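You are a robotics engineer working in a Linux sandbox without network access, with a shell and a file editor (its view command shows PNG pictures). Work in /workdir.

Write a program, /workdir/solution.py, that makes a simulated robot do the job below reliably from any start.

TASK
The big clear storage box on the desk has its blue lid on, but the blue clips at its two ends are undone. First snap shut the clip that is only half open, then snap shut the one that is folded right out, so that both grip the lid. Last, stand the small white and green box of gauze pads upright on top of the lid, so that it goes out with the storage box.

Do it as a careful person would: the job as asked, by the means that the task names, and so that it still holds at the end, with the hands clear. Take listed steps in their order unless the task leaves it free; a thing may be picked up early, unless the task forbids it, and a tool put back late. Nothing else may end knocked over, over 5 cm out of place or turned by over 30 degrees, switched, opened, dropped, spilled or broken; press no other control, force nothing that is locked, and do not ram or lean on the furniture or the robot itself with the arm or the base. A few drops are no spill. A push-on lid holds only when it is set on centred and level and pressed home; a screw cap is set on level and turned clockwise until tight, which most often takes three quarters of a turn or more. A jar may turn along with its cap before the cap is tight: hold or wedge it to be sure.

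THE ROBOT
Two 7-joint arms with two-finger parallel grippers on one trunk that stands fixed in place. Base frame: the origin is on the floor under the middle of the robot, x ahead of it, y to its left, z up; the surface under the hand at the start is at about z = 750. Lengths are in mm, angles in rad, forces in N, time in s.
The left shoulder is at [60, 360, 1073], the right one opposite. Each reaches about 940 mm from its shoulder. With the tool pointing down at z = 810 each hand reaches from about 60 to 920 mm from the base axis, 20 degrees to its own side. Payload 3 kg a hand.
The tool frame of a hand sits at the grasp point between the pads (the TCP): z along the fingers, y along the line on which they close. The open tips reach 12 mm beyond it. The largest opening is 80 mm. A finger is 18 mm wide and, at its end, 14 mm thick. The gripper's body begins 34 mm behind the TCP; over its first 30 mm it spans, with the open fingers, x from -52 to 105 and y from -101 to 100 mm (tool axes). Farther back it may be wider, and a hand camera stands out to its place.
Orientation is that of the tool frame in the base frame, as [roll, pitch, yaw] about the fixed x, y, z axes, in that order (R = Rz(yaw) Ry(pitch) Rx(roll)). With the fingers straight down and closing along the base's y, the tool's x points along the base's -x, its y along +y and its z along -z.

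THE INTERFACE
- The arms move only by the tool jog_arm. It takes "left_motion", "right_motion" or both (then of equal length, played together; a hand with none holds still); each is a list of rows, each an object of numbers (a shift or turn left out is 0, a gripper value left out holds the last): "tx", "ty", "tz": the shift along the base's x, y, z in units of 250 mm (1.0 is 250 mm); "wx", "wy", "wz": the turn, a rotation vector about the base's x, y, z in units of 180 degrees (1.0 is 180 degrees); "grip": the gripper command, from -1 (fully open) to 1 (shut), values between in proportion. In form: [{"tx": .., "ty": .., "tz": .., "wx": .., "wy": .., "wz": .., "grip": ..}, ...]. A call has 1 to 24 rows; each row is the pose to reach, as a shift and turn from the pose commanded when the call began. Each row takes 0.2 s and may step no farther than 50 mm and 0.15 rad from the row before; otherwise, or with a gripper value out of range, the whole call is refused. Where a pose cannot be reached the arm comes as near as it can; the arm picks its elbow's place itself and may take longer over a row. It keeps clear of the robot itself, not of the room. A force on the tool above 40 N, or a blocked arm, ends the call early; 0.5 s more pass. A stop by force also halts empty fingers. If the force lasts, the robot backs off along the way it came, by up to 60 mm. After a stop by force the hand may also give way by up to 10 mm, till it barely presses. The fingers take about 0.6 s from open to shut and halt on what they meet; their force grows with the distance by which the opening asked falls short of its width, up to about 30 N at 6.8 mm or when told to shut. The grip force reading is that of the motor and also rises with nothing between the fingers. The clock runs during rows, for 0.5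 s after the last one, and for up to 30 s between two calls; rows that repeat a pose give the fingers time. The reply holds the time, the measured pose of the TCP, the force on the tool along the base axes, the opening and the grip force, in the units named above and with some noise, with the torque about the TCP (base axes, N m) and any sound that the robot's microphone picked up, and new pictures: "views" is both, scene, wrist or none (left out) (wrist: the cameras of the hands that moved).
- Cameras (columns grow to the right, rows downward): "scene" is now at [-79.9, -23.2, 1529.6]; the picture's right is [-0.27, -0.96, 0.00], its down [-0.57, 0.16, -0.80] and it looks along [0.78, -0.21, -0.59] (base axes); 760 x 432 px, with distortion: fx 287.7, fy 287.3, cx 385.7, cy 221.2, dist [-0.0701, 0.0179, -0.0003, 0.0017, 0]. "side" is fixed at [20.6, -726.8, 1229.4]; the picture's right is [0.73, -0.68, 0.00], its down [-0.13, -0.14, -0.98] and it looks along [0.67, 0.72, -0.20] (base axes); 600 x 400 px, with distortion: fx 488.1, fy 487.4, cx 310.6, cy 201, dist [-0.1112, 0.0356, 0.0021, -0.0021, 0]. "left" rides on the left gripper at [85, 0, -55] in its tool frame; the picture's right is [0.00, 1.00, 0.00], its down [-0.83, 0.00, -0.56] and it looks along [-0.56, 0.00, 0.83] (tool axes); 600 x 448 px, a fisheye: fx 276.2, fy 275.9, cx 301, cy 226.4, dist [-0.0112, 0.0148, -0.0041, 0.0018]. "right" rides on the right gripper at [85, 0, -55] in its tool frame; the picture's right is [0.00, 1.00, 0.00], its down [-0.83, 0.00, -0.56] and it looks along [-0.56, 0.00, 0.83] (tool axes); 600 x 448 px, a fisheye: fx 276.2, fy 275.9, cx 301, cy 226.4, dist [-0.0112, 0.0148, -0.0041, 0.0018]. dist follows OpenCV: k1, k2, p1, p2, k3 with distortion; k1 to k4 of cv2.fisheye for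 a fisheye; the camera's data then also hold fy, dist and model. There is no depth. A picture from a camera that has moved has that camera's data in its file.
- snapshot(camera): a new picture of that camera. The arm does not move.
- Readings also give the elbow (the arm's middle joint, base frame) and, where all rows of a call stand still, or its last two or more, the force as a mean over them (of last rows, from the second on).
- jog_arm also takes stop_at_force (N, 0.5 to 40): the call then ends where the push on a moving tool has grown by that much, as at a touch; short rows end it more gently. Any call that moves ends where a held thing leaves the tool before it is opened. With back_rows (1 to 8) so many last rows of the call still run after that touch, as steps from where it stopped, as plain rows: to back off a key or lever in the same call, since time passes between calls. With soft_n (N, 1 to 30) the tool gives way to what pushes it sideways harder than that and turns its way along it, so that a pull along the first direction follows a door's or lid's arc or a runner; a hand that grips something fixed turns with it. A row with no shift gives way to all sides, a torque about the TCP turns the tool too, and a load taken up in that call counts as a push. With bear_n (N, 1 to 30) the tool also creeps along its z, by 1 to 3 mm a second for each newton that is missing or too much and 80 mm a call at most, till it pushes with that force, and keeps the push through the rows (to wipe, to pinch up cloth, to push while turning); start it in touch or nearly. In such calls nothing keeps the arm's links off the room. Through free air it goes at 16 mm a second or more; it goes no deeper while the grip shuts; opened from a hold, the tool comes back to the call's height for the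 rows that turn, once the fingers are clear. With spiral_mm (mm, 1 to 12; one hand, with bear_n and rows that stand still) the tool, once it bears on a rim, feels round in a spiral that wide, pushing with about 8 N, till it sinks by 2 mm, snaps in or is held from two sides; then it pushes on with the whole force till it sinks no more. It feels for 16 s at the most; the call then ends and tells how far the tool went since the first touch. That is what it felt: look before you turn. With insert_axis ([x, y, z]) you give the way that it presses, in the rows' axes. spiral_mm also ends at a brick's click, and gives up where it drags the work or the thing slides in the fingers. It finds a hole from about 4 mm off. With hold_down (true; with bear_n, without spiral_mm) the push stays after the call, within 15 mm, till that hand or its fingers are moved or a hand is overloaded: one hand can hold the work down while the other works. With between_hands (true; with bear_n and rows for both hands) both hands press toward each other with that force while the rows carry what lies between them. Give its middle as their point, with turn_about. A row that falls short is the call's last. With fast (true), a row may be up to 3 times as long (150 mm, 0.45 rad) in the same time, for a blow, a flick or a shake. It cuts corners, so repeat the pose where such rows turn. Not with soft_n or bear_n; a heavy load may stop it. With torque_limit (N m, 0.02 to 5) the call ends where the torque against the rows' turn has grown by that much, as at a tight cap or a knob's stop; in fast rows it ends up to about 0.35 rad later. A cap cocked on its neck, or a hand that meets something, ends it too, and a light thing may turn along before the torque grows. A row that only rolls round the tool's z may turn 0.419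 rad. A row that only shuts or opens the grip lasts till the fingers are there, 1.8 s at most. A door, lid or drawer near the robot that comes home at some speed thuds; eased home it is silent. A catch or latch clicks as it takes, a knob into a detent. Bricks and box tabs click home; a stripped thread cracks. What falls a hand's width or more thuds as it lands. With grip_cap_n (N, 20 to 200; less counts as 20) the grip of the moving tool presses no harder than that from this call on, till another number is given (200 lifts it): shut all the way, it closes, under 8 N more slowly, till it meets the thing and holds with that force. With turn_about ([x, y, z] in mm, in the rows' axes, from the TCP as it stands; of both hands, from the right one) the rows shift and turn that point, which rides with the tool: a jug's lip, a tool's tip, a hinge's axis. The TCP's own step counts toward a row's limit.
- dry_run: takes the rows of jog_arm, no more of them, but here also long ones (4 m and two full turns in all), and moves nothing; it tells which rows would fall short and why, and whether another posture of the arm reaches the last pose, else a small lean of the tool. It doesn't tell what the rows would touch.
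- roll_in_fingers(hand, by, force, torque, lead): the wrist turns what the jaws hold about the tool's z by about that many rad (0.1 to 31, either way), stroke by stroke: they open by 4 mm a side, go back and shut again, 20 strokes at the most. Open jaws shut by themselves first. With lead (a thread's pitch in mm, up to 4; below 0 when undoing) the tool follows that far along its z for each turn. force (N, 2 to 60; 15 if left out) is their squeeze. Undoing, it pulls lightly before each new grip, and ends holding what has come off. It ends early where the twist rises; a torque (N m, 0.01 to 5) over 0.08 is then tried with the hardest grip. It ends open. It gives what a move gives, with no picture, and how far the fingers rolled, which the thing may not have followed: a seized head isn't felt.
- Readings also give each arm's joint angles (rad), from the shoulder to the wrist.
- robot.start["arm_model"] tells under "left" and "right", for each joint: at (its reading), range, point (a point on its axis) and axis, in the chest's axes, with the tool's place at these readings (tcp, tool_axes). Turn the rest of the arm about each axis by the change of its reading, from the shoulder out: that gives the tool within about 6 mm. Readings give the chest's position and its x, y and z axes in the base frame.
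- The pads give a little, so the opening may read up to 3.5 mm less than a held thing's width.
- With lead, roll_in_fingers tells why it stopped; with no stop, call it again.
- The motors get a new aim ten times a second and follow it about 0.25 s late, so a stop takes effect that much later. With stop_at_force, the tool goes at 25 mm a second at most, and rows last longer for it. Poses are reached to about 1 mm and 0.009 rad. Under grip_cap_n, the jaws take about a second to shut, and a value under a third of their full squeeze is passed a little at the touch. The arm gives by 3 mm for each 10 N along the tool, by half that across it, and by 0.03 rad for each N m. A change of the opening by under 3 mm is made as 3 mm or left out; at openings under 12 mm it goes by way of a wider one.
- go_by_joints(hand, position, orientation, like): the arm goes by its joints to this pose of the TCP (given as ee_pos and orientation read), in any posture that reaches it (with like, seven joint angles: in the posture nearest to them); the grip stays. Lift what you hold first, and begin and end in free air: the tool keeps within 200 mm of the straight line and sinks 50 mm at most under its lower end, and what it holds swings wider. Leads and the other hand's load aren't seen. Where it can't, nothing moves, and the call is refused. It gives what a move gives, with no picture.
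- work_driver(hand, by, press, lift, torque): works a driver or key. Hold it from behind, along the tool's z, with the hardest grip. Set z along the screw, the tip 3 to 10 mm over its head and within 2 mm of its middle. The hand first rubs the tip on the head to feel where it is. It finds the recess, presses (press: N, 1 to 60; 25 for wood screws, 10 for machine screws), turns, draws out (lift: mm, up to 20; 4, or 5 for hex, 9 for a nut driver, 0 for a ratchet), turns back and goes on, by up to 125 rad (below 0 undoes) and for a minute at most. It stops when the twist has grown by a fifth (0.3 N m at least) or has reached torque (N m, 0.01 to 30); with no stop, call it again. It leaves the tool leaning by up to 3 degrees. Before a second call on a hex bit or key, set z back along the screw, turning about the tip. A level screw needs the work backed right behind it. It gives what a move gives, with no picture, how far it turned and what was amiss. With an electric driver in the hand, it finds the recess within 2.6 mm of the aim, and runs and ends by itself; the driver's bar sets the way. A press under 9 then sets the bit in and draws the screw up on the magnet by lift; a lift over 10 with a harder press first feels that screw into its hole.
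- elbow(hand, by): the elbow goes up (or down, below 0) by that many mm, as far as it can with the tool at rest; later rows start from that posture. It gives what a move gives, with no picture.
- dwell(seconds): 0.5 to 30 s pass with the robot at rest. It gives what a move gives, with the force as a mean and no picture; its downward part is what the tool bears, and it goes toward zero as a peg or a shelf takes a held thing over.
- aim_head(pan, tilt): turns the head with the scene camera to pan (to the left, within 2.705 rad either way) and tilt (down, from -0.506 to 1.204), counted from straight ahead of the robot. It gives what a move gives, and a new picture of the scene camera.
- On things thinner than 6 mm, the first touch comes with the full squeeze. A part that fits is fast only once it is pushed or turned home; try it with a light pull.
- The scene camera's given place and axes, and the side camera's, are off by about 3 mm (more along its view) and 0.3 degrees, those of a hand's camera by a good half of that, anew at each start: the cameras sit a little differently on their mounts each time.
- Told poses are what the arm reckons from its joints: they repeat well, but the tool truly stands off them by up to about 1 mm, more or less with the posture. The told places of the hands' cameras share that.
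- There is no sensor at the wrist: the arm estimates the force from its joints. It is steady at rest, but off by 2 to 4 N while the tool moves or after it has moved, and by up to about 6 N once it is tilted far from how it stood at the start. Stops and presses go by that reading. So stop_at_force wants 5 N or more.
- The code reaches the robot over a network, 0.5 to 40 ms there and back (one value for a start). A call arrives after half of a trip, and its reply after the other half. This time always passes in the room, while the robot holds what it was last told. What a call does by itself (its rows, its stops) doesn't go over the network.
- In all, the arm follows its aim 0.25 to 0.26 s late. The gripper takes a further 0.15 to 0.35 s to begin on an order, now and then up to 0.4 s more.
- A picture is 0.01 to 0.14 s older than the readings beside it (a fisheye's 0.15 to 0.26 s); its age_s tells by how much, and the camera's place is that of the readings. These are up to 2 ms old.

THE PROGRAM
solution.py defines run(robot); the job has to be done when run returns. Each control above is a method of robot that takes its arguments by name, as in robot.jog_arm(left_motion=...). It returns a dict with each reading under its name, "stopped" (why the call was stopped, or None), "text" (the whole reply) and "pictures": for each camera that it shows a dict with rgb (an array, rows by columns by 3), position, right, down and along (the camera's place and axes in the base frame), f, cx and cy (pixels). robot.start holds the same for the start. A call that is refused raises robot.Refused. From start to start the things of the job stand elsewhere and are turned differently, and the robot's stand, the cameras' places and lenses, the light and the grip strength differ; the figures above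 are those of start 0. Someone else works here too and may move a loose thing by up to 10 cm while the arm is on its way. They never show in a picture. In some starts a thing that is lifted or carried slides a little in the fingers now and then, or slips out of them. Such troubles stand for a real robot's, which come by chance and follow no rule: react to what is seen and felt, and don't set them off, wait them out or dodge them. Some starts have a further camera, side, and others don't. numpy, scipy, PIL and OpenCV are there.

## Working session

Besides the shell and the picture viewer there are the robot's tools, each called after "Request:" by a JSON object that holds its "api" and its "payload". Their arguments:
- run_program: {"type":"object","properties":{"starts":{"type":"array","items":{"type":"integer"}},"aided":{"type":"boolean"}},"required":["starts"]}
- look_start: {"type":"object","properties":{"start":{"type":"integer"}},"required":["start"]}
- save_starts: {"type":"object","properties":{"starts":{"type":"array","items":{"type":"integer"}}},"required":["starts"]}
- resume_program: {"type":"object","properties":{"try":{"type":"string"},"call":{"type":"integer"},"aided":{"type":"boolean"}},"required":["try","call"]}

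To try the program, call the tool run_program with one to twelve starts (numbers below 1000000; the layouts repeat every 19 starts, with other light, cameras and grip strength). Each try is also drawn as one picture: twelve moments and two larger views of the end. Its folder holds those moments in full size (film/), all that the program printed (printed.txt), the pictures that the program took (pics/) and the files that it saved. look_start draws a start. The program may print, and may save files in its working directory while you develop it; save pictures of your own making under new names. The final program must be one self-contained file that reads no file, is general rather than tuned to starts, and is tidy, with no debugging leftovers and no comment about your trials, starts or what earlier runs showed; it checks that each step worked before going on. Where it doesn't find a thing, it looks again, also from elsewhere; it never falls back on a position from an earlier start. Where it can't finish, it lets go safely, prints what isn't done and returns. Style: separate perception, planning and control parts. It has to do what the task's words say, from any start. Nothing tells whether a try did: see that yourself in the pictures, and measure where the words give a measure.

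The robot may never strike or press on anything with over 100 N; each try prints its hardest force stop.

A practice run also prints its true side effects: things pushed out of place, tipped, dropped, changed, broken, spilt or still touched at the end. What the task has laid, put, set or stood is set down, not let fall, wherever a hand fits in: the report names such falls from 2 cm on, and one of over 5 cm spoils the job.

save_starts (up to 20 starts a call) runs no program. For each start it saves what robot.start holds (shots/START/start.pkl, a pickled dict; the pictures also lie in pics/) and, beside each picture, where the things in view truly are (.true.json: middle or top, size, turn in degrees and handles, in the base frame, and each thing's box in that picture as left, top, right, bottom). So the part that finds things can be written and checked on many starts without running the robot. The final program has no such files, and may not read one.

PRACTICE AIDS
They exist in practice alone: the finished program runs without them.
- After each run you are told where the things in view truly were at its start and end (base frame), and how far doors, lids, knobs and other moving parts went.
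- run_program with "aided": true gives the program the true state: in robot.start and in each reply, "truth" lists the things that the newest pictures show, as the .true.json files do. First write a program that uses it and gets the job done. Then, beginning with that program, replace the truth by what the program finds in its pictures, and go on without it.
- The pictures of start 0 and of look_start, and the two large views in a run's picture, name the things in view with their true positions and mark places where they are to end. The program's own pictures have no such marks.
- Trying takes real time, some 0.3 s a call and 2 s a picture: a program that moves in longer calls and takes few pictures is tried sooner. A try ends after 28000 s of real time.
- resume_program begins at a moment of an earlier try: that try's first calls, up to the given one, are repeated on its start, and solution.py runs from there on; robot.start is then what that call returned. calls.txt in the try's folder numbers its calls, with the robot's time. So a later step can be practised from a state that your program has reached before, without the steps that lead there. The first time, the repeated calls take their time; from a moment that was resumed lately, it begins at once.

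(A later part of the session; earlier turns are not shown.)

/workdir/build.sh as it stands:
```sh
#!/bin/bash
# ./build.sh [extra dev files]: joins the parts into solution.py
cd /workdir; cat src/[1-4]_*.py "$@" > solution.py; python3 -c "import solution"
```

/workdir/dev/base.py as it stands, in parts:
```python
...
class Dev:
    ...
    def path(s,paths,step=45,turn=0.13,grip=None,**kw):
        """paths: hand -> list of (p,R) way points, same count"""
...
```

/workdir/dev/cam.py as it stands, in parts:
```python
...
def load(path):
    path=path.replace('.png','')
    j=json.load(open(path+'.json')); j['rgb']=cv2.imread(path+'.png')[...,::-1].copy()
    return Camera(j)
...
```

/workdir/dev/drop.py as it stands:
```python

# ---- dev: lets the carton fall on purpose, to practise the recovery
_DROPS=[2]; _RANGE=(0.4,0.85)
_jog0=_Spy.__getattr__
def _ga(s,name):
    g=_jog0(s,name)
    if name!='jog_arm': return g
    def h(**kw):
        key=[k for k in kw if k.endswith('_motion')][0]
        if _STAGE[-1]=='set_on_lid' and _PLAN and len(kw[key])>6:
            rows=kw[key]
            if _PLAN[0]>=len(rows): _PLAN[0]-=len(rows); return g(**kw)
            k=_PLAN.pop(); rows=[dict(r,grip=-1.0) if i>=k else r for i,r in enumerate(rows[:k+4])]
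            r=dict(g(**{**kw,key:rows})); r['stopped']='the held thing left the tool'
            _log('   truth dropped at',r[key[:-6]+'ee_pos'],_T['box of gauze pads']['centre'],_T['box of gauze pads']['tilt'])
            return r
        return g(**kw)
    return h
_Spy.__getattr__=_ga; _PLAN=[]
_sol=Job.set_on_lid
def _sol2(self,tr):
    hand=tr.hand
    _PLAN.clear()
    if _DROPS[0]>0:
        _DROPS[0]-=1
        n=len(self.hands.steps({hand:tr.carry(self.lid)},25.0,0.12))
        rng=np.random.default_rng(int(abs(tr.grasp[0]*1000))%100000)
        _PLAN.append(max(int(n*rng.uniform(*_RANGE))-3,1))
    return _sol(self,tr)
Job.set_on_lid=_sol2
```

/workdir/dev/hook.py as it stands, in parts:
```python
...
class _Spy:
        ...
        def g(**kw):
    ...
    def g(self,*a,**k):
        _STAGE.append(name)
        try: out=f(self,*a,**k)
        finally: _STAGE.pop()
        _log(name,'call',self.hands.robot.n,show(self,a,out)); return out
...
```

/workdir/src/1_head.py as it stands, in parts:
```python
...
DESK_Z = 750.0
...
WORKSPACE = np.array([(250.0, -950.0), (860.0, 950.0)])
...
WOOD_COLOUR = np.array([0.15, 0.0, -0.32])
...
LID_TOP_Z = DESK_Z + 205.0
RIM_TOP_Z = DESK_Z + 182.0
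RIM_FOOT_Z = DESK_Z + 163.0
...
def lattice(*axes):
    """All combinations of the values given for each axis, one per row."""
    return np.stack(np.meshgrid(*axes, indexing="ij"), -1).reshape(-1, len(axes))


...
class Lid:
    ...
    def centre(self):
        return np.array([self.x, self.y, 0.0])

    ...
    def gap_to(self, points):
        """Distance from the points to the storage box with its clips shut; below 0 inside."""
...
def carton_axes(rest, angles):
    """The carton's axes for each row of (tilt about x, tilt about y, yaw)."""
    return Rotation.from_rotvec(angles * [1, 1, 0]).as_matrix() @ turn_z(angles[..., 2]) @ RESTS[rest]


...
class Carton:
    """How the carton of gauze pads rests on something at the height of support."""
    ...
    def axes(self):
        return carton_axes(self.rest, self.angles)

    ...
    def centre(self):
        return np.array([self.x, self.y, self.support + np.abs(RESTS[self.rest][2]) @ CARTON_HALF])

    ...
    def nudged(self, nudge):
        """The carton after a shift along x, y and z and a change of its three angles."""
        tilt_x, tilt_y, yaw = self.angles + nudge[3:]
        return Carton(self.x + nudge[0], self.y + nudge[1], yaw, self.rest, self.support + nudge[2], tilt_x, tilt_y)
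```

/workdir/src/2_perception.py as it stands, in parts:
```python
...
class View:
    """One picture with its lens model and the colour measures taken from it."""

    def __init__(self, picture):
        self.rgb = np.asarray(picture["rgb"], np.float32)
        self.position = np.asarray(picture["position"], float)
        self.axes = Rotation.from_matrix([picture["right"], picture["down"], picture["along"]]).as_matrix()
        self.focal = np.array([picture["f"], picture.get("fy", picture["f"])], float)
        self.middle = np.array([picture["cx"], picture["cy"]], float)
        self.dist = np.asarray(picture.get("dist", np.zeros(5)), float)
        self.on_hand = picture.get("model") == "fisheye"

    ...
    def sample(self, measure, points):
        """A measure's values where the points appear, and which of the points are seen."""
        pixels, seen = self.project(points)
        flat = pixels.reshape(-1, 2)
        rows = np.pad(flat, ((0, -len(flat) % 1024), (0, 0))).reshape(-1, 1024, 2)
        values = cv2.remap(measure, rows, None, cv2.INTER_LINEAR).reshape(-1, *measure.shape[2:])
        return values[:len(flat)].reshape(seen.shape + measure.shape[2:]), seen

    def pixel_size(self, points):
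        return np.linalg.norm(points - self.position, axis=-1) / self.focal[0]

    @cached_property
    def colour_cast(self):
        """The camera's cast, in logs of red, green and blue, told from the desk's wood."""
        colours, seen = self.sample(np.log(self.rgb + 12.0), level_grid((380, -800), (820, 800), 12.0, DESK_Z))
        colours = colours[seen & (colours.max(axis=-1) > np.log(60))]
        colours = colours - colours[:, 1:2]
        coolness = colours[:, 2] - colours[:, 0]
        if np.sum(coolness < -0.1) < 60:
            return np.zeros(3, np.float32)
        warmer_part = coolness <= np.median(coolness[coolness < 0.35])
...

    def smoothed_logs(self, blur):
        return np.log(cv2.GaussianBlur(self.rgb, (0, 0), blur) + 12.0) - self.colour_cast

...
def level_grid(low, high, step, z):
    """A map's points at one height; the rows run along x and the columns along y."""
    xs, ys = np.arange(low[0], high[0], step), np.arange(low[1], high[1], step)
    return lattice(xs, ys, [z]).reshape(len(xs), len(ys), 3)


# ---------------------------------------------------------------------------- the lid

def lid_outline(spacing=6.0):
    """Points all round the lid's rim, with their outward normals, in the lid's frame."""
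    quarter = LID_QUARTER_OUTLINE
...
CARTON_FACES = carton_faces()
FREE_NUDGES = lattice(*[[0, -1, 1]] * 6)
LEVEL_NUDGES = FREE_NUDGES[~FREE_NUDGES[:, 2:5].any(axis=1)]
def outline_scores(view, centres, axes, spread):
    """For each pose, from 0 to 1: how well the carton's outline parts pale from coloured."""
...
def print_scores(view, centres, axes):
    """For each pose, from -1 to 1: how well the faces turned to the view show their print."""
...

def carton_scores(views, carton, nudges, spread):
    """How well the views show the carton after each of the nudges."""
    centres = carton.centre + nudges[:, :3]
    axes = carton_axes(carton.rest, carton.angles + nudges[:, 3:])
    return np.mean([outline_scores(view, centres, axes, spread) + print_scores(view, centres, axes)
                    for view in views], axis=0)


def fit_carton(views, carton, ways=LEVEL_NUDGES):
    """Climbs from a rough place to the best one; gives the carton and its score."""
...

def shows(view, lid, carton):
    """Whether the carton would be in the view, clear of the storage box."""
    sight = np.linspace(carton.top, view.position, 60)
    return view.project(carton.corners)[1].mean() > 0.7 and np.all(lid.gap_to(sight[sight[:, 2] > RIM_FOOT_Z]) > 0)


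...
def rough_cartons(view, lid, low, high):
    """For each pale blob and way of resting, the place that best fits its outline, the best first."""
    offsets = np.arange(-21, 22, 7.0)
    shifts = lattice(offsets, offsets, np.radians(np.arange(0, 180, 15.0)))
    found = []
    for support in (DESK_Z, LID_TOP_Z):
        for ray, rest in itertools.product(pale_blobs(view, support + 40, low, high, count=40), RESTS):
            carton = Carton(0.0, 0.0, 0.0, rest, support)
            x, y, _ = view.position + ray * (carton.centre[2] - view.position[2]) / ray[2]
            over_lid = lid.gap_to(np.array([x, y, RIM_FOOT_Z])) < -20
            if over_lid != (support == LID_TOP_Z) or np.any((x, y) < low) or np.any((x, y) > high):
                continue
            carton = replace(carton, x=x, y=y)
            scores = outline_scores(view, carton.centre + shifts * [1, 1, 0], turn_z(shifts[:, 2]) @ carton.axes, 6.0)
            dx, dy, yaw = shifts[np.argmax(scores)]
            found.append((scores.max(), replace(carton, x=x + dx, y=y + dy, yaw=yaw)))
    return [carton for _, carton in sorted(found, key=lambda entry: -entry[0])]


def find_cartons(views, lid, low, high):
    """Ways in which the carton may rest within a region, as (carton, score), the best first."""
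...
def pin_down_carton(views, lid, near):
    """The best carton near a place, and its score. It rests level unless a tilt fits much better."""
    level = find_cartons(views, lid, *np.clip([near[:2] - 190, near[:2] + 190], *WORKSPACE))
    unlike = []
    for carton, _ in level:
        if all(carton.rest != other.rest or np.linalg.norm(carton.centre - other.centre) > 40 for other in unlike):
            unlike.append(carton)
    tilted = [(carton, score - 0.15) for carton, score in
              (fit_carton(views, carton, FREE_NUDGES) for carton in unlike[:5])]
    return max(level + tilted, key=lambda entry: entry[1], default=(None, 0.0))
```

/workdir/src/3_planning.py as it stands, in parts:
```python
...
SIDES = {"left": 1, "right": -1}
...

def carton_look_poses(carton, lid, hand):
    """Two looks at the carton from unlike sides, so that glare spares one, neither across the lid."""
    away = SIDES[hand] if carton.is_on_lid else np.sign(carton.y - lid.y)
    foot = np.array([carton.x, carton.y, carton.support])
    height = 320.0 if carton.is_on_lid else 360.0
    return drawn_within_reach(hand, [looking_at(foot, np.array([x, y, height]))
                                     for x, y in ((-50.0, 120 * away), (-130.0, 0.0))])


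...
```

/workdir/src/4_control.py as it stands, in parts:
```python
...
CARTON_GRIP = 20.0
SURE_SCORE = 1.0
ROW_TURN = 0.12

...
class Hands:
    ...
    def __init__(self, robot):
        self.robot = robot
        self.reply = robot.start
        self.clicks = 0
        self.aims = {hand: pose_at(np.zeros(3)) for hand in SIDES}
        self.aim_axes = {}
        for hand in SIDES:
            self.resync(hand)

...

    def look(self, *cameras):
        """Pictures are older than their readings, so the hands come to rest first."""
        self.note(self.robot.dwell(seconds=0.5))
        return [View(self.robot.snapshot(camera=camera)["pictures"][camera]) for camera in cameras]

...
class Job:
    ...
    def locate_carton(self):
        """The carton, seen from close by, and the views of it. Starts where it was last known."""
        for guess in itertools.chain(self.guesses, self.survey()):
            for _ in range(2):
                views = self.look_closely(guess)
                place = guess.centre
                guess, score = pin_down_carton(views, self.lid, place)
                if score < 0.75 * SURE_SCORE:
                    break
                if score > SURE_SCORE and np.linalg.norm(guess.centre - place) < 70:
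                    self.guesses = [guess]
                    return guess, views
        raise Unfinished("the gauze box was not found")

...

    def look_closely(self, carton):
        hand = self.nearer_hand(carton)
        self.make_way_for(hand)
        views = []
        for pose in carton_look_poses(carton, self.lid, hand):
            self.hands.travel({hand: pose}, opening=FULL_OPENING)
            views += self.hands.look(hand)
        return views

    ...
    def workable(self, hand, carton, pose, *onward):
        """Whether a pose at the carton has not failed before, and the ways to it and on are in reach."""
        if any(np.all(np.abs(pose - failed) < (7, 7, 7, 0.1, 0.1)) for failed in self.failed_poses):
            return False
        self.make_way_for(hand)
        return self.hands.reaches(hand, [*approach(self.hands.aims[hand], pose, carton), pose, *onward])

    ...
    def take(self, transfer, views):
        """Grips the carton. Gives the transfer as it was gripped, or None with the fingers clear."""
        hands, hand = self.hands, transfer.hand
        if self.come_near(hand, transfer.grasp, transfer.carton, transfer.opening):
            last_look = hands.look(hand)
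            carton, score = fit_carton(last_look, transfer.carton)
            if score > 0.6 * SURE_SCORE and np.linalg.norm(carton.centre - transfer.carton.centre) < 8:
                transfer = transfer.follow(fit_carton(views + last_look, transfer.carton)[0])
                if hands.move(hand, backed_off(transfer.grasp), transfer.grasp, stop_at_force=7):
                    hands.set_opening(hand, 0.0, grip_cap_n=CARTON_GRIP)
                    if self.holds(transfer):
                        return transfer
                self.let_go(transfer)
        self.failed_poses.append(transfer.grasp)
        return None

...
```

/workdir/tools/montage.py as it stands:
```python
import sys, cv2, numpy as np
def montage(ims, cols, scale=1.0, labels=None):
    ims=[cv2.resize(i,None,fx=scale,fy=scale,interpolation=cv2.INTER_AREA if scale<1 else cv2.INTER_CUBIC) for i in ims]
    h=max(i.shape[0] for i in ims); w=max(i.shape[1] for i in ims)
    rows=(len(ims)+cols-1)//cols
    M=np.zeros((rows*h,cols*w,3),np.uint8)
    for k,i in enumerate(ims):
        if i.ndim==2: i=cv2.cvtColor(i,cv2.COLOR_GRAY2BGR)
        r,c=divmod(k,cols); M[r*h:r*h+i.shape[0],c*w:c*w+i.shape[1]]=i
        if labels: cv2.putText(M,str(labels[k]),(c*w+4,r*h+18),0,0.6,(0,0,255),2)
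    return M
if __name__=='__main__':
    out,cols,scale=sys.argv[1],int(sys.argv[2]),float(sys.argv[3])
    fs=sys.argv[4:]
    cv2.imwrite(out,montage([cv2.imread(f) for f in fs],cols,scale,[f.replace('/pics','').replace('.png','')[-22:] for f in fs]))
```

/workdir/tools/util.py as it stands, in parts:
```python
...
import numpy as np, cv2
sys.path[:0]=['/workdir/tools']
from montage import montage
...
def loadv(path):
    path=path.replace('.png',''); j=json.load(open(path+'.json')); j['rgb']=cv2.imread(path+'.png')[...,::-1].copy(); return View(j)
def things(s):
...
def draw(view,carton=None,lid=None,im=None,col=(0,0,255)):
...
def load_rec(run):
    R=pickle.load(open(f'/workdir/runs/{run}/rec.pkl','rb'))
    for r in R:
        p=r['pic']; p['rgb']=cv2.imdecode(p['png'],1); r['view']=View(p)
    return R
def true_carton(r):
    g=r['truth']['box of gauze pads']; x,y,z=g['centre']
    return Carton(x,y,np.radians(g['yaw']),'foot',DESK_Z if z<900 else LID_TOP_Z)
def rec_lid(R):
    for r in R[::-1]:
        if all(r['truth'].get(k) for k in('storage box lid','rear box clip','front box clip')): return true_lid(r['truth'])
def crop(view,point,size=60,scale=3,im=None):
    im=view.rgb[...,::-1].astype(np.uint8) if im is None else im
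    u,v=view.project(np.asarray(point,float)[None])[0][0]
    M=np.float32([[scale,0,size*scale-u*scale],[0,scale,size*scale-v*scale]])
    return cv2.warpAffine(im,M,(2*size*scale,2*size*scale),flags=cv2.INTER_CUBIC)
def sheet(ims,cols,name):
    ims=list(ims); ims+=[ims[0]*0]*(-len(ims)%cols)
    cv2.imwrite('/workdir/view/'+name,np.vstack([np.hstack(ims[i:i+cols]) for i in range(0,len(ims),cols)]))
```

```bash
cd /workdir && python3 - <<'E'
def sub(path,pairs):
    s=open(path).read()
    for a,b in pairs:
        assert s.count(a)==1,(path,a,s.count(a))
        s=s.replace(a,b)
    open(path,'w').write(s)
s=open('src/2_perception.py').read()
i=s.index('    @cached_property\n    def colour_cast'); j=s.index('    def smoothed_logs')
s=s[:i]+s[j:]
s=s.replace('''    def __init__(self, picture):
        self.rgb = np.asarray(picture["rgb"], np.float32)
''','''    def __init__(self, picture, colour_cast=0.0):
        self.rgb = np.asarray(picture["rgb"], np.float32)
        self.colour_cast = np.float32(colour_cast)
''')
s=s.replace('''

# ---------------------------------------------------------------------------- the lid
''','''

def cast_on_wood(view):
    """The colour cast, in logs of red, green and blue, as the desk's wood shows it. None without wood."""
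    colours, seen = view.sample(np.log(view.rgb + 12.0), level_grid((380, -800), (820, 800), 12.0, DESK_Z))
    colours = colours[seen & (colours.max(axis=-1) > np.log(60))]
    colours = colours - colours[:, 1:2]
    coolness = colours[:, 2] - colours[:, 0]
    if np.sum(coolness < -0.1) < 60:
        return None
    warmer_part = coolness <= np.median(coolness[coolness < 0.35])
    return np.clip(np.median(colours[warmer_part], axis=0) - WOOD_COLOUR, -0.25, 0.25)


class Camera:
    """Makes views of one camera's pictures, freed of the cast that most of them have shown."""

    def __init__(self):
        self.casts = []

    def view(self, picture):
        cast = cast_on_wood(View(picture))
        if cast is not None:
            self.casts.append(cast)
        return View(picture, np.median(self.casts or [0.0], axis=0))


# ---------------------------------------------------------------------------- the lid
''')
open('src/2_perception.py','w').write(s)
sub('src/4_control.py',[
("        self.clicks = 0\n","        self.cameras = {name: Camera() for name in (\"scene\", *SIDES)}\n        self.clicks = 0\n"),
('''    def look(self, *cameras):''','''    def look(self, *names):'''),
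('''[View(self.robot.snapshot(camera=camera)["pictures"][camera]) for camera in cameras]''','''[self.cameras[name].view(self.robot.snapshot(camera=name)["pictures"][name]) for name in names]'''),
("(7, 7, 7, 0.1, 0.1)","(15, 15, 15, 0.1, 0.15)"),
])
sub('tools/util.py',[("    for r in R:\n        p=r['pic']; p['rgb']=cv2.imdecode(p['png'],1); r['view']=View(p)","    cams={}\n    for r in R:\n        p=r['pic']; p['rgb']=cv2.imdecode(p['png'],1); r['view']=cams.setdefault(r['cam'],Camera()).view(p)"),
("return View(j)","return Camera().view(j)")])
E
./build.sh; python3 - <<'E'
import sys; sys.path.insert(0,'/workdir/tools')
from util import *
ims=[]
for run in ('022_start39','022_start40','022_start47'):
    R=load_rec(run); L=rec_lid(R)
    S=[r for r in R if r['truth']['box of gauze pads'] and r['truth']['box of gauze pads']['centre'][2]==786 and r['stage'] in('look_closely','take')]
    for r in S[-3:]:
        v=r['view']; g=r['truth']['box of gauze pads']; p=np.array(g['centre'])
        F=[(c,q) for c,q in find_cartons([v],L,p[:2]-40,p[:2]+40) if c.rest=='side']
        c,q=F[0]
        f=replace(c,yaw=c.yaw+np.pi)
        print(run,r['n'],outline_scores(v,c.centre[None],c.axes[None],2.5).round(2),print_scores(v,c.centre[None],c.axes[None]).round(2),print_scores(v,f.centre[None],f.axes[None]).round(2))
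        ims.append(crop(v,p,*( (50,3) if r['stage']!='take' else (150,1))))
sheet(ims,3,'a.png')
E
```

```text
022_start39 93 [0.97] [0.03] [-0.17]
022_start39 96 [0.95] [0.2] [0.1]
022_start39 101 [0.91] [0.33] [-0.45]
022_start40 83 [0.84] [0.07] [-0.47]
022_start40 86 [0.96] [0.39] [0.09]
022_start40 89 [0.95] [-0.03] [-0.16]
022_start47 75 [0.95] [0.22] [-0.05]
022_start47 78 [0.95] [0.12] [-0.05]
022_start47 83 [0.95] [0.23] [-0.44]
```

View /workdir/view/a.png

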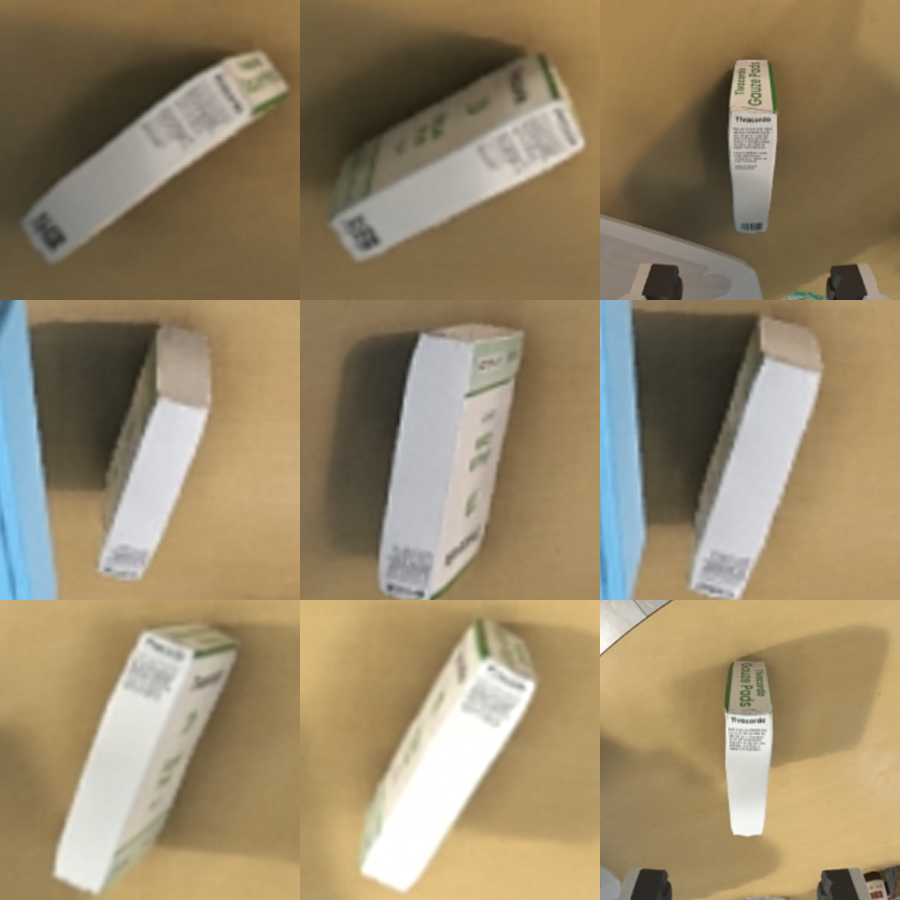

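```bash
cd /workdir && nproc && cat > tools/t_faces.py <<'E'
import os; os.environ['OMP_NUM_THREADS']='1'; os.environ['OPENBLAS_NUM_THREADS']='1'
import util; from util import *
cv2.setNumThreads(1)
from multiprocessing import Pool
OLD=list(util.CARTON_FACES)[:4] if len(util.CARTON_FACES)==4 else [f for f in util.CARTON_FACES if f[0][0]==0]
NEW=OLD[:]
for sign in (-1,1):
    points = lattice([sign * 35.5], [-5, 0, 5], np.arange(-28, 49, 4.0))
    NEW.append((np.array([sign, 0.0, 0.0]), points, np.outer(np.interp(points[:, 2], [5, 25], [0, 1]), [0.0, 0.3])))
def one(run):
    R=load_rec(run); L=rec_lid(R); out=[]; S=[r for r in R if r['stage']=='look_closely']; last=None
    for a,b in zip(S[::2],S[1::2]):
        g=b['truth']['box of gauze pads']
        if not g: continue
        V=[a['view'],b['view']]; p=np.array(g['centre'],float); near=V[1].position+[130,0,0]
        if last is not None and np.linalg.norm(near-last)<10: continue
        last=near; row=[run,b['n'],p[2],np.linalg.norm((near-p)[:2])]
        for faces in (OLD,NEW):
            util.CARTON_FACES[:]=faces
            F=find_cartons(V,L,*np.clip([near[:2]-190,near[:2]+190],*WORKSPACE))
            T=[(c,q) for c,q in F if np.linalg.norm(c.centre-p)<12]
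            best=T[0] if T else (None,0)
            rival=max([q for c,q in T if c.axes[:,2]@best[0].axes[:,2]<0.5],default=0)
            false=max([q for c,q in F if np.linalg.norm(c.centre-p)>60],default=0)
            row+=[best[0] and best[0].rest,best[1],rival,false,best[0] and np.linalg.norm((best[0].centre-p)[:2]),best[0] and best[0].axes[:,2]]
        out.append(row)
    return out
if __name__=='__main__':
    runs=[os.path.basename(d) for k in('012','013','016','022') for d in sorted(glob.glob(f'/workdir/runs/{k}_*')) if os.path.exists(d+'/rec.pkl')]
    with Pool() as P: rows=sum(P.map(one,runs,1),[])
    pickle.dump(rows,open('/workdir/view/faces.pkl','wb'))
    for z in (802,1008,786,763,968,991):
        Q=[r for r in rows if abs(r[2]-z)<2 and r[3]<120]
        for k,n in((4,'old'),(10,'new')):
            if Q: s=np.array([r[k+1] for r in Q]); m=np.array([r[k+1]-r[k+2] for r in Q]); print(z,n,len(Q),'score low',np.sort(s)[:4].round(2),'med %.2f'%np.median(s),'margin low',np.sort(m)[:4].round(2),'err %.1f'%np.mean([r[k+4] or 0 for r in Q]))
    for k in(7,13): print('false',np.sort([r[k] for r in rows])[::-1][:8].round(2))
    print('flips',[(r[0],r[1]) for r in rows if r[4] and r[10] and r[9]@r[15]<0.5])
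E
cd tools && time python3 t_faces.py
```

```text
2
802 old 45 score low [1.29 1.31 1.33 1.34] med 1.52 margin low [0.6  0.67 0.67 0.69] err 2.1
802 new 45 score low [1.29 1.32 1.32 1.33] med 1.49 margin low [0.54 0.6  0.6  0.6 ] err 2.1
1008 old 31 score low [1.37 1.4  1.4  1.4 ] med 1.49 margin low [0.47 0.56 0.56 0.6 ] err 2.1
1008 new 31 score low [1.32 1.35 1.38 1.4 ] med 1.48 margin low [0.33 0.36 0.41 0.52] err 2.1
786 old 16 score low [0.85 0.9  0.93 0.96] med 1.09 margin low [0.   0.02 0.05 0.09] err 1.9
786 new 16 score low [1.21 1.26 1.43 1.44] med 1.52 margin low [0.05 0.05 0.24 0.25] err 1.9
763 old 22 score low [1.   1.25 1.38 1.51] med 1.68 margin low [0.18 0.32 0.34 0.36] err 1.9
763 new 22 score low [1.   1.19 1.32 1.51] med 1.67 margin low [0.18 0.28 0.32 0.33] err 1.9
968 old 7 score low [1.69 1.69 1.81 1.82] med 1.82 margin low [0.37 0.38 0.51 0.52] err 1.5
968 new 7 score low [1.67 1.67 1.77 1.79] med 1.79 margin low [0.35 0.36 0.47 0.49] err 1.5
991 old 2 score low [1.12 1.13] med 1.12 margin low [0.16 0.25] err 3.9
991 new 2 score low [1.49 1.56] med 1.53 margin low [0.46 0.65] err 4.1
false [1.   0.98 0.96 0.94 0.92 0.91 0.88 0.87]
false [1.39 1.38 1.37 1.35 1.34 1.31 1.31 1.3 ]
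flips [('016_start38', 80), ('022_start39', 66), ('022_start39', 90), ('022_start39', 96), ('022_start40', 83), ('022_start46', 136)]
real	3m51.046s
user	7m21.586s
sys	0m4.543s
```

```bash
cd /workdir/tools && python3 - <<'E'
import pickle,numpy as np
rows=pickle.load(open('/workdir/view/faces.pkl','rb'))
for r in sorted(rows,key=lambda r:-r[13])[:14]: print(r[0],r[1],r[2],round(r[3]),'old true %.2f false %.2f | new true %.2f false %.2f'%(r[5],r[7],r[11],r[13]))
print()
for r in sorted(rows,key=lambda r:-r[7])[:8]: print(r[0],r[1],r[2],round(r[3]),'old true %.2f false %.2f | new true %.2f false %.2f'%(r[5],r[7],r[11],r[13]))
print()
for r in rows:
    if abs(r[2]-786)<2: print(r[0],r[1],round(r[3]),'old %.2f %.2f | new %.2f %.2f'%(r[5],r[6],r[11],r[12]), r[4] and r[10] and round(r[9]@r[15]))
E
```

```text
012_start24 41 802.0 3 old true 1.57 false 0.70 | new true 1.56 false 1.39
022_start45 76 802.0 55 old true 1.54 false 0.66 | new true 1.41 false 1.38
013_start17 66 993.0 18 old true 0.47 false 0.77 | new true 0.00 false 1.37
022_start43 56 802.0 0 old true 1.56 false 0.76 | new true 1.53 false 1.35
012_start23 59 763.0 5 old true 1.77 false 0.55 | new true 1.73 false 1.34
022_start42 56 802.0 3 old true 1.63 false 0.68 | new true 1.57 false 1.31
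013_start17 70 993.0 7 old true 0.00 false 0.61 | new true 0.00 false 1.31
016_start36 90 968.0 2 old true 1.82 false 0.81 | new true 1.80 false 1.30
013_start17 41 802.0 3 old true 1.52 false 0.43 | new true 1.49 false 1.29
013_start6 72 763.0 70 old true 1.64 false 0.59 | new true 1.62 false 1.28
013_start6 46 802.0 2 old true 1.53 false 0.65 | new true 1.49 false 1.27
022_start48 102 763.0 19 old true 1.72 false 0.69 | new true 1.69 false 1.26
022_start43 72 786.0 96 old true 0.85 false 0.64 | new true 1.21 false 1.24
012_start16 64 786.0 2 old true 1.32 false 0.70 | new true 1.58 false 1.23

012_start23 42 802.0 2 old true 1.60 false 1.00 | new true 1.57 false 1.16
013_start17 94 993.0 957 old true 0.00 false 0.98 | new true 0.00 false 1.14
012_start20 58 1008.0 2 old true 1.50 false 0.96 | new true 1.52 false 0.80
012_start21 54 1008.0 1 old true 1.57 false 0.94 | new true 1.54 false 0.61
016_start41 140 993.0 5 old true 0.00 false 0.92 | new true 0.39 false 1.00
016_start41 124 993.0 2 old true 0.00 false 0.91 | new true 0.00 false 1.01
016_start33 111 968.0 3 old true 1.86 false 0.88 | new true 1.83 false 0.88
012_start24 70 1008.0 2 old true 1.40 false 0.87 | new true 1.40 false 0.61

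012_start16 64 2 old 1.32 0.98 | new 1.58 1.11 1
016_start38 80 1 old 1.16 0.99 | new 1.44 1.39 -1
022_start39 66 124 old 0.95 0.65 | new 1.48 0.00 -1
022_start39 72 3 old 1.16 1.01 | new 1.73 0.00 1
022_start39 90 93 old 1.05 1.01 | new 1.55 0.00 -1
022_start39 96 2 old 1.07 0.94 | new 1.55 0.79 -1
022_start40 83 98 old 0.90 0.60 | new 1.26 1.02 -1
022_start40 89 1 old 1.07 0.99 | new 1.49 1.03 1
022_start43 72 96 old 0.85 0.85 | new 1.21 1.17 1
022_start43 78 3 old 1.26 0.93 | new 1.54 1.27 1
022_start43 94 66 old 0.96 0.86 | new 1.45 0.85 1
022_start43 100 2 old 1.20 0.98 | new 1.49 0.95 1
022_start43 113 36 old 1.29 0.93 | new 1.56 0.99 1
022_start46 66 92 old 0.93 0.91 | new 1.52 1.20 1
022_start46 72 2 old 1.18 1.01 | new 1.53 1.29 1
022_start47 72 141 old 1.13 0.96 | new 1.18 1.01 1
022_start47 78 4 old 1.11 0.89 | new 1.43 0.97 1
022_start49 82 214 old 1.00 0.82 | new 1.27 0.84 1
022_start49 88 3 old 1.05 0.93 | new 1.55 0.90 1
```

```bash
cd /workdir/tools && python3 - <<'E'
from util import *
ims=[]
for run,n in (('012_start23',42),('013_start17',94),('012_start20',58),('012_start21',54),('016_start41',140),('016_start33',111)):
    R=load_rec(run); L=rec_lid(R); S=[r for r in R if r['stage']=='look_closely' and r['n']<=n][-2:]
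    V=[r['view'] for r in S]; near=V[1].position+[130,0,0]; p=np.array(S[1]['truth']['box of gauze pads']['centre'])
    F=find_cartons(V,L,*np.clip([near[:2]-190,near[:2]+190],*WORKSPACE))
    c,q=[(c,q) for c,q in F if np.linalg.norm(c.centre-p)>60][0]
    print(run,c.rest,c.centre.round(),p,'%.2f'%q,[(round(outline_scores(v,c.centre[None],c.axes[None],2.5)[0],2),round(print_scores(v,c.centre[None],c.axes[None])[0],2),shows(v,L,c)) for v in V])
    ims+=[crop(v,c.centre,66,1.5 if 0 else 2,draw(v,c))[32:232,32:232] for v in V]
sheet(ims,6,'a.png')
E
```

```text
012_start23 head [411. 538. 802.] [562. 448. 802.] 1.00 [(np.float64(0.0), np.float64(0.0), np.False_), (np.float64(0.52), np.float64(0.48), np.True_)]
013_start17 foot [ 644. -819.  802.] [536. 147. 993.] 0.98 [(np.float64(0.48), np.float64(0.5), np.True_), (np.float64(0.5), np.float64(0.48), np.True_)]
012_start20 foot [781. -98. 802.] [ 630. -101. 1008.] 0.96 [(np.float64(0.0), np.float64(-0.16), np.False_), (np.float64(0.52), np.float64(0.44), np.False_)]
012_start21 foot [764. -12. 802.] [ 628.    0. 1008.] 0.94 [(np.float64(0.0), np.float64(-0.03), np.False_), (np.float64(0.31), np.float64(0.63), np.False_)]
016_start41 foot [389. 297. 802.] [538. 312. 993.] 0.92 [(np.float64(0.12), np.float64(0.0), np.False_), (np.float64(0.43), np.float64(0.49), np.True_)]
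016_start33 head [561. 306. 802.] [559. 168. 968.] 0.88 [(np.float64(0.46), np.float64(0.42), np.True_), (np.float64(-0.05), np.float64(0.33), np.False_)]
```

View /workdir/view/a.png

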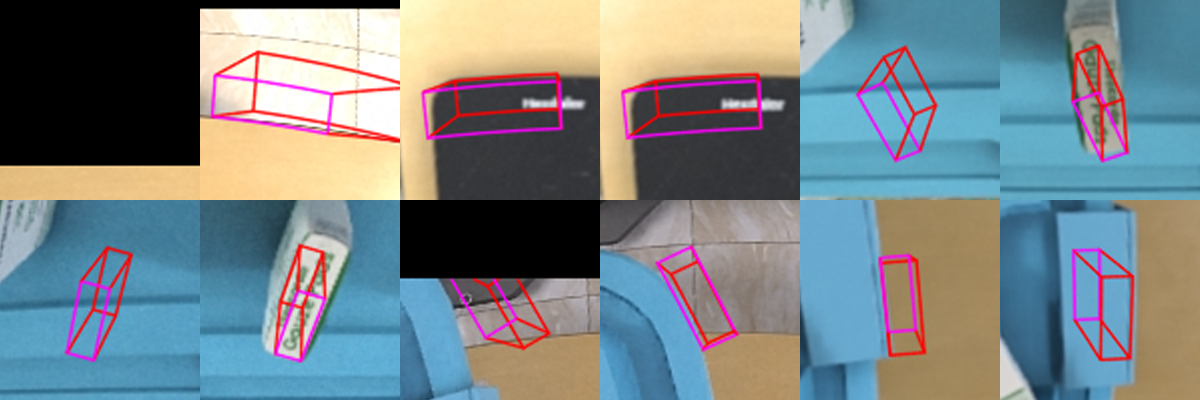

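```bash
cd /workdir/tools && python3 - <<'E'
s=open('t_faces.py').read()
s=s.replace("""        for faces in (OLD,NEW):
            util.CARTON_FACES[:]=faces
""","""        for f in (SUM,PROD):
            util.carton_scores=f
""").replace("def one(run):","""SUM=util.carton_scores
def PROD(views, carton, nudges, spread):
    centres = carton.centre + nudges[:, :3]
    axes = carton_axes(carton.rest, carton.angles + nudges[:, 3:])
    return np.mean([outline_scores(view, centres, axes, spread) * (1 + print_scores(view, centres, axes)) for view in views], axis=0)
def one(run):""")
open('t_prod.py','w').write(s)
E
time python3 t_prod.py
```

```text
802 old 45 score low [1.29 1.31 1.33 1.34] med 1.52 margin low [0.6  0.67 0.67 0.69] err 2.1
802 new 45 score low [1.22 1.26 1.26 1.28] med 1.49 margin low [0.56 0.6  0.61 0.61] err 2.0
1008 old 31 score low [1.37 1.4  1.4  1.4 ] med 1.49 margin low [0.47 0.56 0.56 0.6 ] err 2.1
1008 new 31 score low [1.37 1.38 1.38 1.39] med 1.47 margin low [0.47 0.55 0.56 0.59] err 2.1
786 old 16 score low [0.85 0.9  0.93 0.96] med 1.09 margin low [0.   0.02 0.05 0.09] err 1.9
786 new 16 score low [0.85 0.9  0.91 0.91] med 1.09 margin low [0.   0.01 0.05 0.07] err 1.8
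763 old 22 score low [1.   1.25 1.38 1.51] med 1.68 margin low [0.18 0.32 0.34 0.36] err 1.9
763 new 22 score low [0.93 1.15 1.27 1.47] med 1.66 margin low [0.14 0.29 0.3  0.33] err 1.9
968 old 7 score low [1.69 1.69 1.81 1.82] med 1.82 margin low [0.37 0.38 0.51 0.52] err 1.5
968 new 7 score low [1.69 1.69 1.81 1.82] med 1.82 margin low [0.37 0.38 0.51 0.51] err 1.5
991 old 2 score low [1.12 1.13] med 1.12 margin low [0.16 0.25] err 3.9
991 new 2 score low [1.11 1.12] med 1.11 margin low [0.15 0.24] err 3.8
false [1.   0.98 0.96 0.94 0.92 0.91 0.88 0.87]
false [0.78 0.77 0.74 0.73 0.72 0.69 0.68 0.66]
flips [('013_start17', 66)]
real	3m24.814s
user	6m37.137s
sys	0m3.332s
```

```bash
cd /workdir && python3 - <<'E'
def sub(path,pairs):
    s=open(path).read()
    for a,b in pairs:
        assert s.count(a)==1,(path,a,s.count(a))
        s=s.replace(a,b)
    open(path,'w').write(s)
sub('src/2_perception.py',[
('''    """How well the views show the carton after each of the nudges."""''','''    """How well the views show the carton after each nudge: 1 for its outline, up to 2 with its print."""'''),
("outline_scores(view, centres, axes, spread) + print_scores(view, centres, axes)\n","outline_scores(view, centres, axes, spread) * (1 + print_scores(view, centres, axes))\n"),
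("score - 0.15","score - 0.12"),
])
sub('src/3_planning.py',[
("def carton_look_poses(carton, lid, hand):","def carton_look_poses(carton, lid, hand, slant):"),
("np.array([x, y, height])","np.array([slant * x, slant * y, height])"),
])
sub('src/4_control.py',[
("SURE_SCORE = 1.0\n","SURE_SCORE = 0.95\nLIKELY_SCORE = 0.6\nLOOK_SLANTS = (1.0, 1.6, 1.3)\n"),
('''            for _ in range(2):
                views = self.look_closely(guess)
                place = guess.centre
                guess, score = pin_down_carton(views, self.lid, place)
                if score < 0.75 * SURE_SCORE:
                    break
                if score > SURE_SCORE and np.linalg.norm(guess.centre - place) < 70:
                    self.guesses = [guess]
                    return guess, views
''','''            for slant in LOOK_SLANTS:
                views = self.look_closely(guess, slant)
                carton, score = pin_down_carton(views, self.lid, guess.centre)
                if score < LIKELY_SCORE:
                    break
                if score > SURE_SCORE and np.linalg.norm(carton.centre - guess.centre) < 70:
                    self.guesses = [carton]
                    return carton, views
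                guess = carton
'''),
("def look_closely(self, carton):","def look_closely(self, carton, slant):"),
("carton_look_poses(carton, self.lid, hand):","carton_look_poses(carton, self.lid, hand, slant):"),
("score > 0.6 * SURE_SCORE","score > LIKELY_SCORE"),
])
E
./build.sh; cd tools; python3 - <<'E'
from util import *
for run,ns,near in (('016_start32',(73,76),(456,227,0)),('016_start32',(87,90),(484,359,0)),('016_start32',(114,117),(850,494,0)),('016_start32',(193,196),(839,666,0)),('022_start44',(64,67),(575,242,0))):
    R=load_rec(run); L=rec_lid(R); V=[r['view'] for r in R if r['n'] in ns]
    c,q=pin_down_carton(V,L,np.array(near,float)); print(run,len(V),c.rest,c.centre.round(),np.degrees(c.angles).round(),'%.2f'%q)
R=load_rec('016_start32'); V=[r['view'] for r in R if r['n'] in (114,117)]; print(fit_carton(V,Carton(924,494,np.radians(163),'foot',750))[1])
R=load_rec('022_start44'); print([round(fit_carton([r['view']],Carton(565.5,196.5,np.radians(337),'face',955))[1],2) for r in R if r['stage']=='take'][1:])
R=load_rec('022_start46'); L=rec_lid(R); S=[r for r in R if r['stage']=='look_closely' and r['truth']['box of gauze pads']['centre'][2]==977][:2]
c,q=pin_down_carton([r['view'] for r in S],L,np.array([635,146,0.])); print(c.rest,c.centre.round(),q)
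print(fit_carton([r['view'] for r in S],Carton(616,184,np.radians(147),'side',941),FREE_NUDGES))
print([(c.rest,c.centre.round(),round(np.degrees(c.yaw)),round(q,2)) for c,q in find_cartons([r['view'] for r in S],L,np.array([450,-40]),np.array([820,330]))[:14]])
E
```

```text
016_start32 2 foot [475. 209. 802.] [  0.   0. 122.] 0.54
016_start32 2 head [480. 203. 790.] [-15. -10. 121.] 0.55
016_start32 2 head [744. 652. 784.] [20.  4.  3.] 0.58
016_start32 2 head [741. 652. 826.] [7. 0. 1.] 0.74
022_start44 2 head [409. 188. 802.] [ 0.  0. 91.] 0.57
0.641012100652553
[np.float64(0.06), np.float64(1.66), np.float64(1.63), np.float64(1.27), np.float64(1.59), np.float64(0.76), np.float64(1.44), np.float64(1.12), np.float64(1.78)]
head [756. 173. 802.] 0.5120545169272273
(Carton(x=np.float64(615.0), y=np.float64(183.5), yaw=np.float64(2.5767451115427753), rest='side', support=np.float64(942.0), tilt_x=np.float64(-0.011111111111111112), tilt_y=np.float64(-0.02222222222222222)), np.float64(1.1977693280209163))
[('side', array([613., 182., 991.]), 149, np.float64(0.77)), ('side', array([613., 182., 991.]), 329, np.float64(0.61)), ('head', array([756., 173., 802.]), -5, np.float64(0.51)), ('foot', array([761., 171., 802.]), -6, np.float64(0.47)), ('side', array([782., 162., 786.]), 349, np.float64(0.47)), ('side', array([782., 162., 786.]), 171, np.float64(0.45)), ('foot', array([ 793.,    9., 1008.]), 105, np.float64(0.42)), ('face', array([666., 232., 763.]), 238, np.float64(0.4)), ('foot', array([824., 125., 802.]), 166, np.float64(0.39)), ('foot', array([ 805.,  -13., 1008.]), 88, np.float64(0.39)), ('foot', array([725., 182., 802.]), 132, np.float64(0.37)), ('face', array([746., 187., 763.]), 72, np.float64(0.35)), ('face', array([746., 187., 763.]), 252, np.float64(0.34)),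 ('face', array([795., 175., 763.]), 261, np.float64(0.33))]
```

```bash
cd /workdir && python3 - <<'E'
s=open('src/2_perception.py').read()
i=s.index('def carton_scores('); j=s.index('def shows(')
s=s[:i]+'''def carton_matches(views, carton, nudges, spread):
    """How well each view shows the carton's outline, and its print, after each of the nudges."""
    centres = carton.centre + nudges[:, :3]
    axes = carton_axes(carton.rest, carton.angles + nudges[:, 3:])
    return np.array([[outline_scores(view, centres, axes, spread) for view in views],
                     [print_scores(view, centres, axes) for view in views]])


def fit_carton(views, carton, ways=LEVEL_NUDGES):
    """Climbs from a rough place to the best one. Its score is 1 for a clear outline, more with print."""
    for step, spread in ((4.0, 5.0), (2.0, 3.0), (1.0, 1.8), (0.5, 1.2)):
        nudges = ways * step / [1, 1, 1, 45, 45, 45]
        for _ in range(8):
            best = nudges[np.argmax(carton_matches(views, carton, nudges, spread).sum(axis=(0, 1)))]
            if not best.any():
                break
            carton = carton.nudged(best)
    outline, printed = carton_matches(views, carton, np.zeros((1, 6)), 2.5)
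    return carton, np.mean(outline * (1 + printed))


'''+s[j:]
open('src/2_perception.py','w').write(s)
E
./build.sh; cd tools; cat > t_hard.py <<'E'
from util import *
CASES=[('016_start32',(73,76),(456,227)),('016_start32',(87,90),(484,359)),('018_start32',(6,9),(472,190)),('022_start44',(64,67),(575,242)),('022_start44',(70,73),(586,312)),('013_start17',(63,66),(536,147)),('016_start41',(121,124),(538,312))]
R=load_rec('022_start46'); CASES.append(('022_start46',[r['n'] for r in R if r['stage']=='look_closely' and r['truth']['box of gauze pads']['centre'][2]==977][:2],(635,146)))
for run,ns,near in CASES:
    R=load_rec(run); L=rec_lid(R); S=[r for r in R if r['stage']=='look_closely' and r['n']<=ns[1]][-2:]; V=[r['view'] for r in S]; p=S[1]['truth']['box of gauze pads']['centre']
    near=np.array([*near,0.]); t=time.time()
    c,q=pin_down_carton(V,L,near); print(run,p,c.rest,c.centre.round(),np.degrees(c.angles).round(),'%.2f'%q,'%.1fs'%(time.time()-t),
      [[i for i,c in enumerate(rough_cartons(v,L,*np.clip([near[:2]-190,near[:2]+190],*WORKSPACE))) if np.linalg.norm(c.centre-p)<40][:4] for v in V])
E
python3 t_hard.py
```

```text
016_start32 [488.0, 195.0, 813.0] side [485. 190. 798.] [ 25.  14. 122.] 0.55 4.0s [[0, 1, 2], [0, 1, 2, 3]]
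016_start32 [489.0, 194.0, 812.0] side [487. 191. 814.] [  3.   4. 124.] 0.51 3.8s [[0, 1, 2], [0, 1, 2]]
018_start32 [488.0, 195.0, 813.0] foot [486. 193. 812.] [ 32.  22. 124.] 1.20 4.1s [[0, 1, 2], [0, 1, 2, 3]]
022_start44 [586.0, 312.0, 993.0] head [409. 187. 802.] [ 0.  0. 91.] 0.57 4.3s [[0], []]
022_start44 [586.0, 312.0, 993.0] side [602. 308. 991.] [  0.   0. 338.] 0.53 4.7s [[0, 1], []]
013_start17 [536.0, 147.0, 993.0] foot [534. 144. 993.] [  0.  -1. 144.] 1.32 5.3s [[0, 1, 2, 3], [0]]
016_start41 [538.0, 315.0, 993.0] foot [536. 315. 993.] [ -1.   0. 114.] 1.42 3.7s [[0, 1, 2], [0, 1, 2, 6]]
022_start46 [616.0, 184.0, 977.0] head [756. 174. 802.] [ 0.  0. -7.] 0.49 5.0s [[], []]
```

```bash
cd /workdir && python3 - <<'E'
def sub(path,pairs):
    s=open(path).read()
    for a,b in pairs:
        assert s.count(a)==1,(path,a,s.count(a))
        s=s.replace(a,b)
    open(path,'w').write(s)
sub('src/2_perception.py',[
("    for support in (DESK_Z, LID_TOP_Z):\n","    for support, (least_gap, most_gap) in SUPPORTS.items():\n"),
('''            over_lid = lid.gap_to(np.array([x, y, RIM_FOOT_Z])) < -20
            if over_lid != (support == LID_TOP_Z) or np.any((x, y) < low) or np.any((x, y) > high):
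''','''            supported = least_gap < lid.gap_to(np.array([x, y, DESK_Z])) < most_gap
            if not supported or np.any((x, y) < low) or np.any((x, y) > high):
'''),
("FREE_NUDGES = ","# The heights that the carton can rest at, each between two distances from the box's outline.\nSUPPORTS = {DESK_Z: (-20, np.inf), RIM_TOP_Z + 7: (-50, 15), LID_TOP_Z: (-np.inf, -20)}\nFREE_NUDGES = "),
("> 40 for other in unlike","> 20 for other in unlike"),("unlike[:5]","unlike[:10]"),
])
E
./build.sh; cd tools; python3 t_hard.py
```

```text
016_start32 [488.0, 195.0, 813.0] foot [484. 193. 815.] [ 32.  21. 124.] 1.02 8.9s [[0, 1, 2], [0, 1, 2, 3]]
016_start32 [489.0, 194.0, 812.0] side [487. 191. 814.] [  3.   4. 124.] 0.51 8.5s [[0, 1, 2], [0, 1, 2]]
018_start32 [488.0, 195.0, 813.0] foot [486. 193. 812.] [ 32.  22. 124.] 1.20 8.3s [[0, 1, 2], [0, 1, 2, 3]]
022_start44 [586.0, 312.0, 993.0] foot [586. 312. 992.] [  0.   0. 159.] 1.57 7.8s [[0, 1, 2, 4], [0, 1, 3]]
022_start44 [586.0, 312.0, 993.0] foot [586. 312. 992.] [  0.   0. 158.] 1.45 8.3s [[0, 1, 2, 3], [0, 1, 2]]
013_start17 [536.0, 147.0, 993.0] foot [534. 143. 992.] [  0.   0. 143.] 1.42 8.6s [[0, 1, 2, 3], [0, 1, 2, 3]]
016_start41 [538.0, 315.0, 993.0] foot [536. 315. 992.] [  0.   0. 114.] 1.52 7.2s [[0, 1, 2, 3], [0, 1, 2, 3]]
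022_start46 [616.0, 184.0, 977.0] side [616. 184. 975.] [  0.   0. 147.] 1.18 9.3s [[0, 1, 2, 3], [0, 1, 2, 3]]
```

```bash
cd /workdir && ./build.sh && awk 'length>118{print FILENAME": "FNR": "length}' src/*.py; python3 -m pyflakes solution.py 2>&1 | head; python3 - <<'E'
import re,ast
s=open('/workdir/solution.py').read(); t=ast.parse(s); names=set()
for n in ast.walk(t):
    if isinstance(n,(ast.FunctionDef,ast.ClassDef)): names.add(n.name)
for n in t.body:
    if isinstance(n,ast.Assign): names|={x.id for x in n.targets if isinstance(x,ast.Name)}
print([n for n in names if len(re.findall(r'\b'+n+r'\b',s))<2])
E
./build.sh dev/hook.py dev/drop.py
```

```text
python3.13: No module named pyflakes
[]
```

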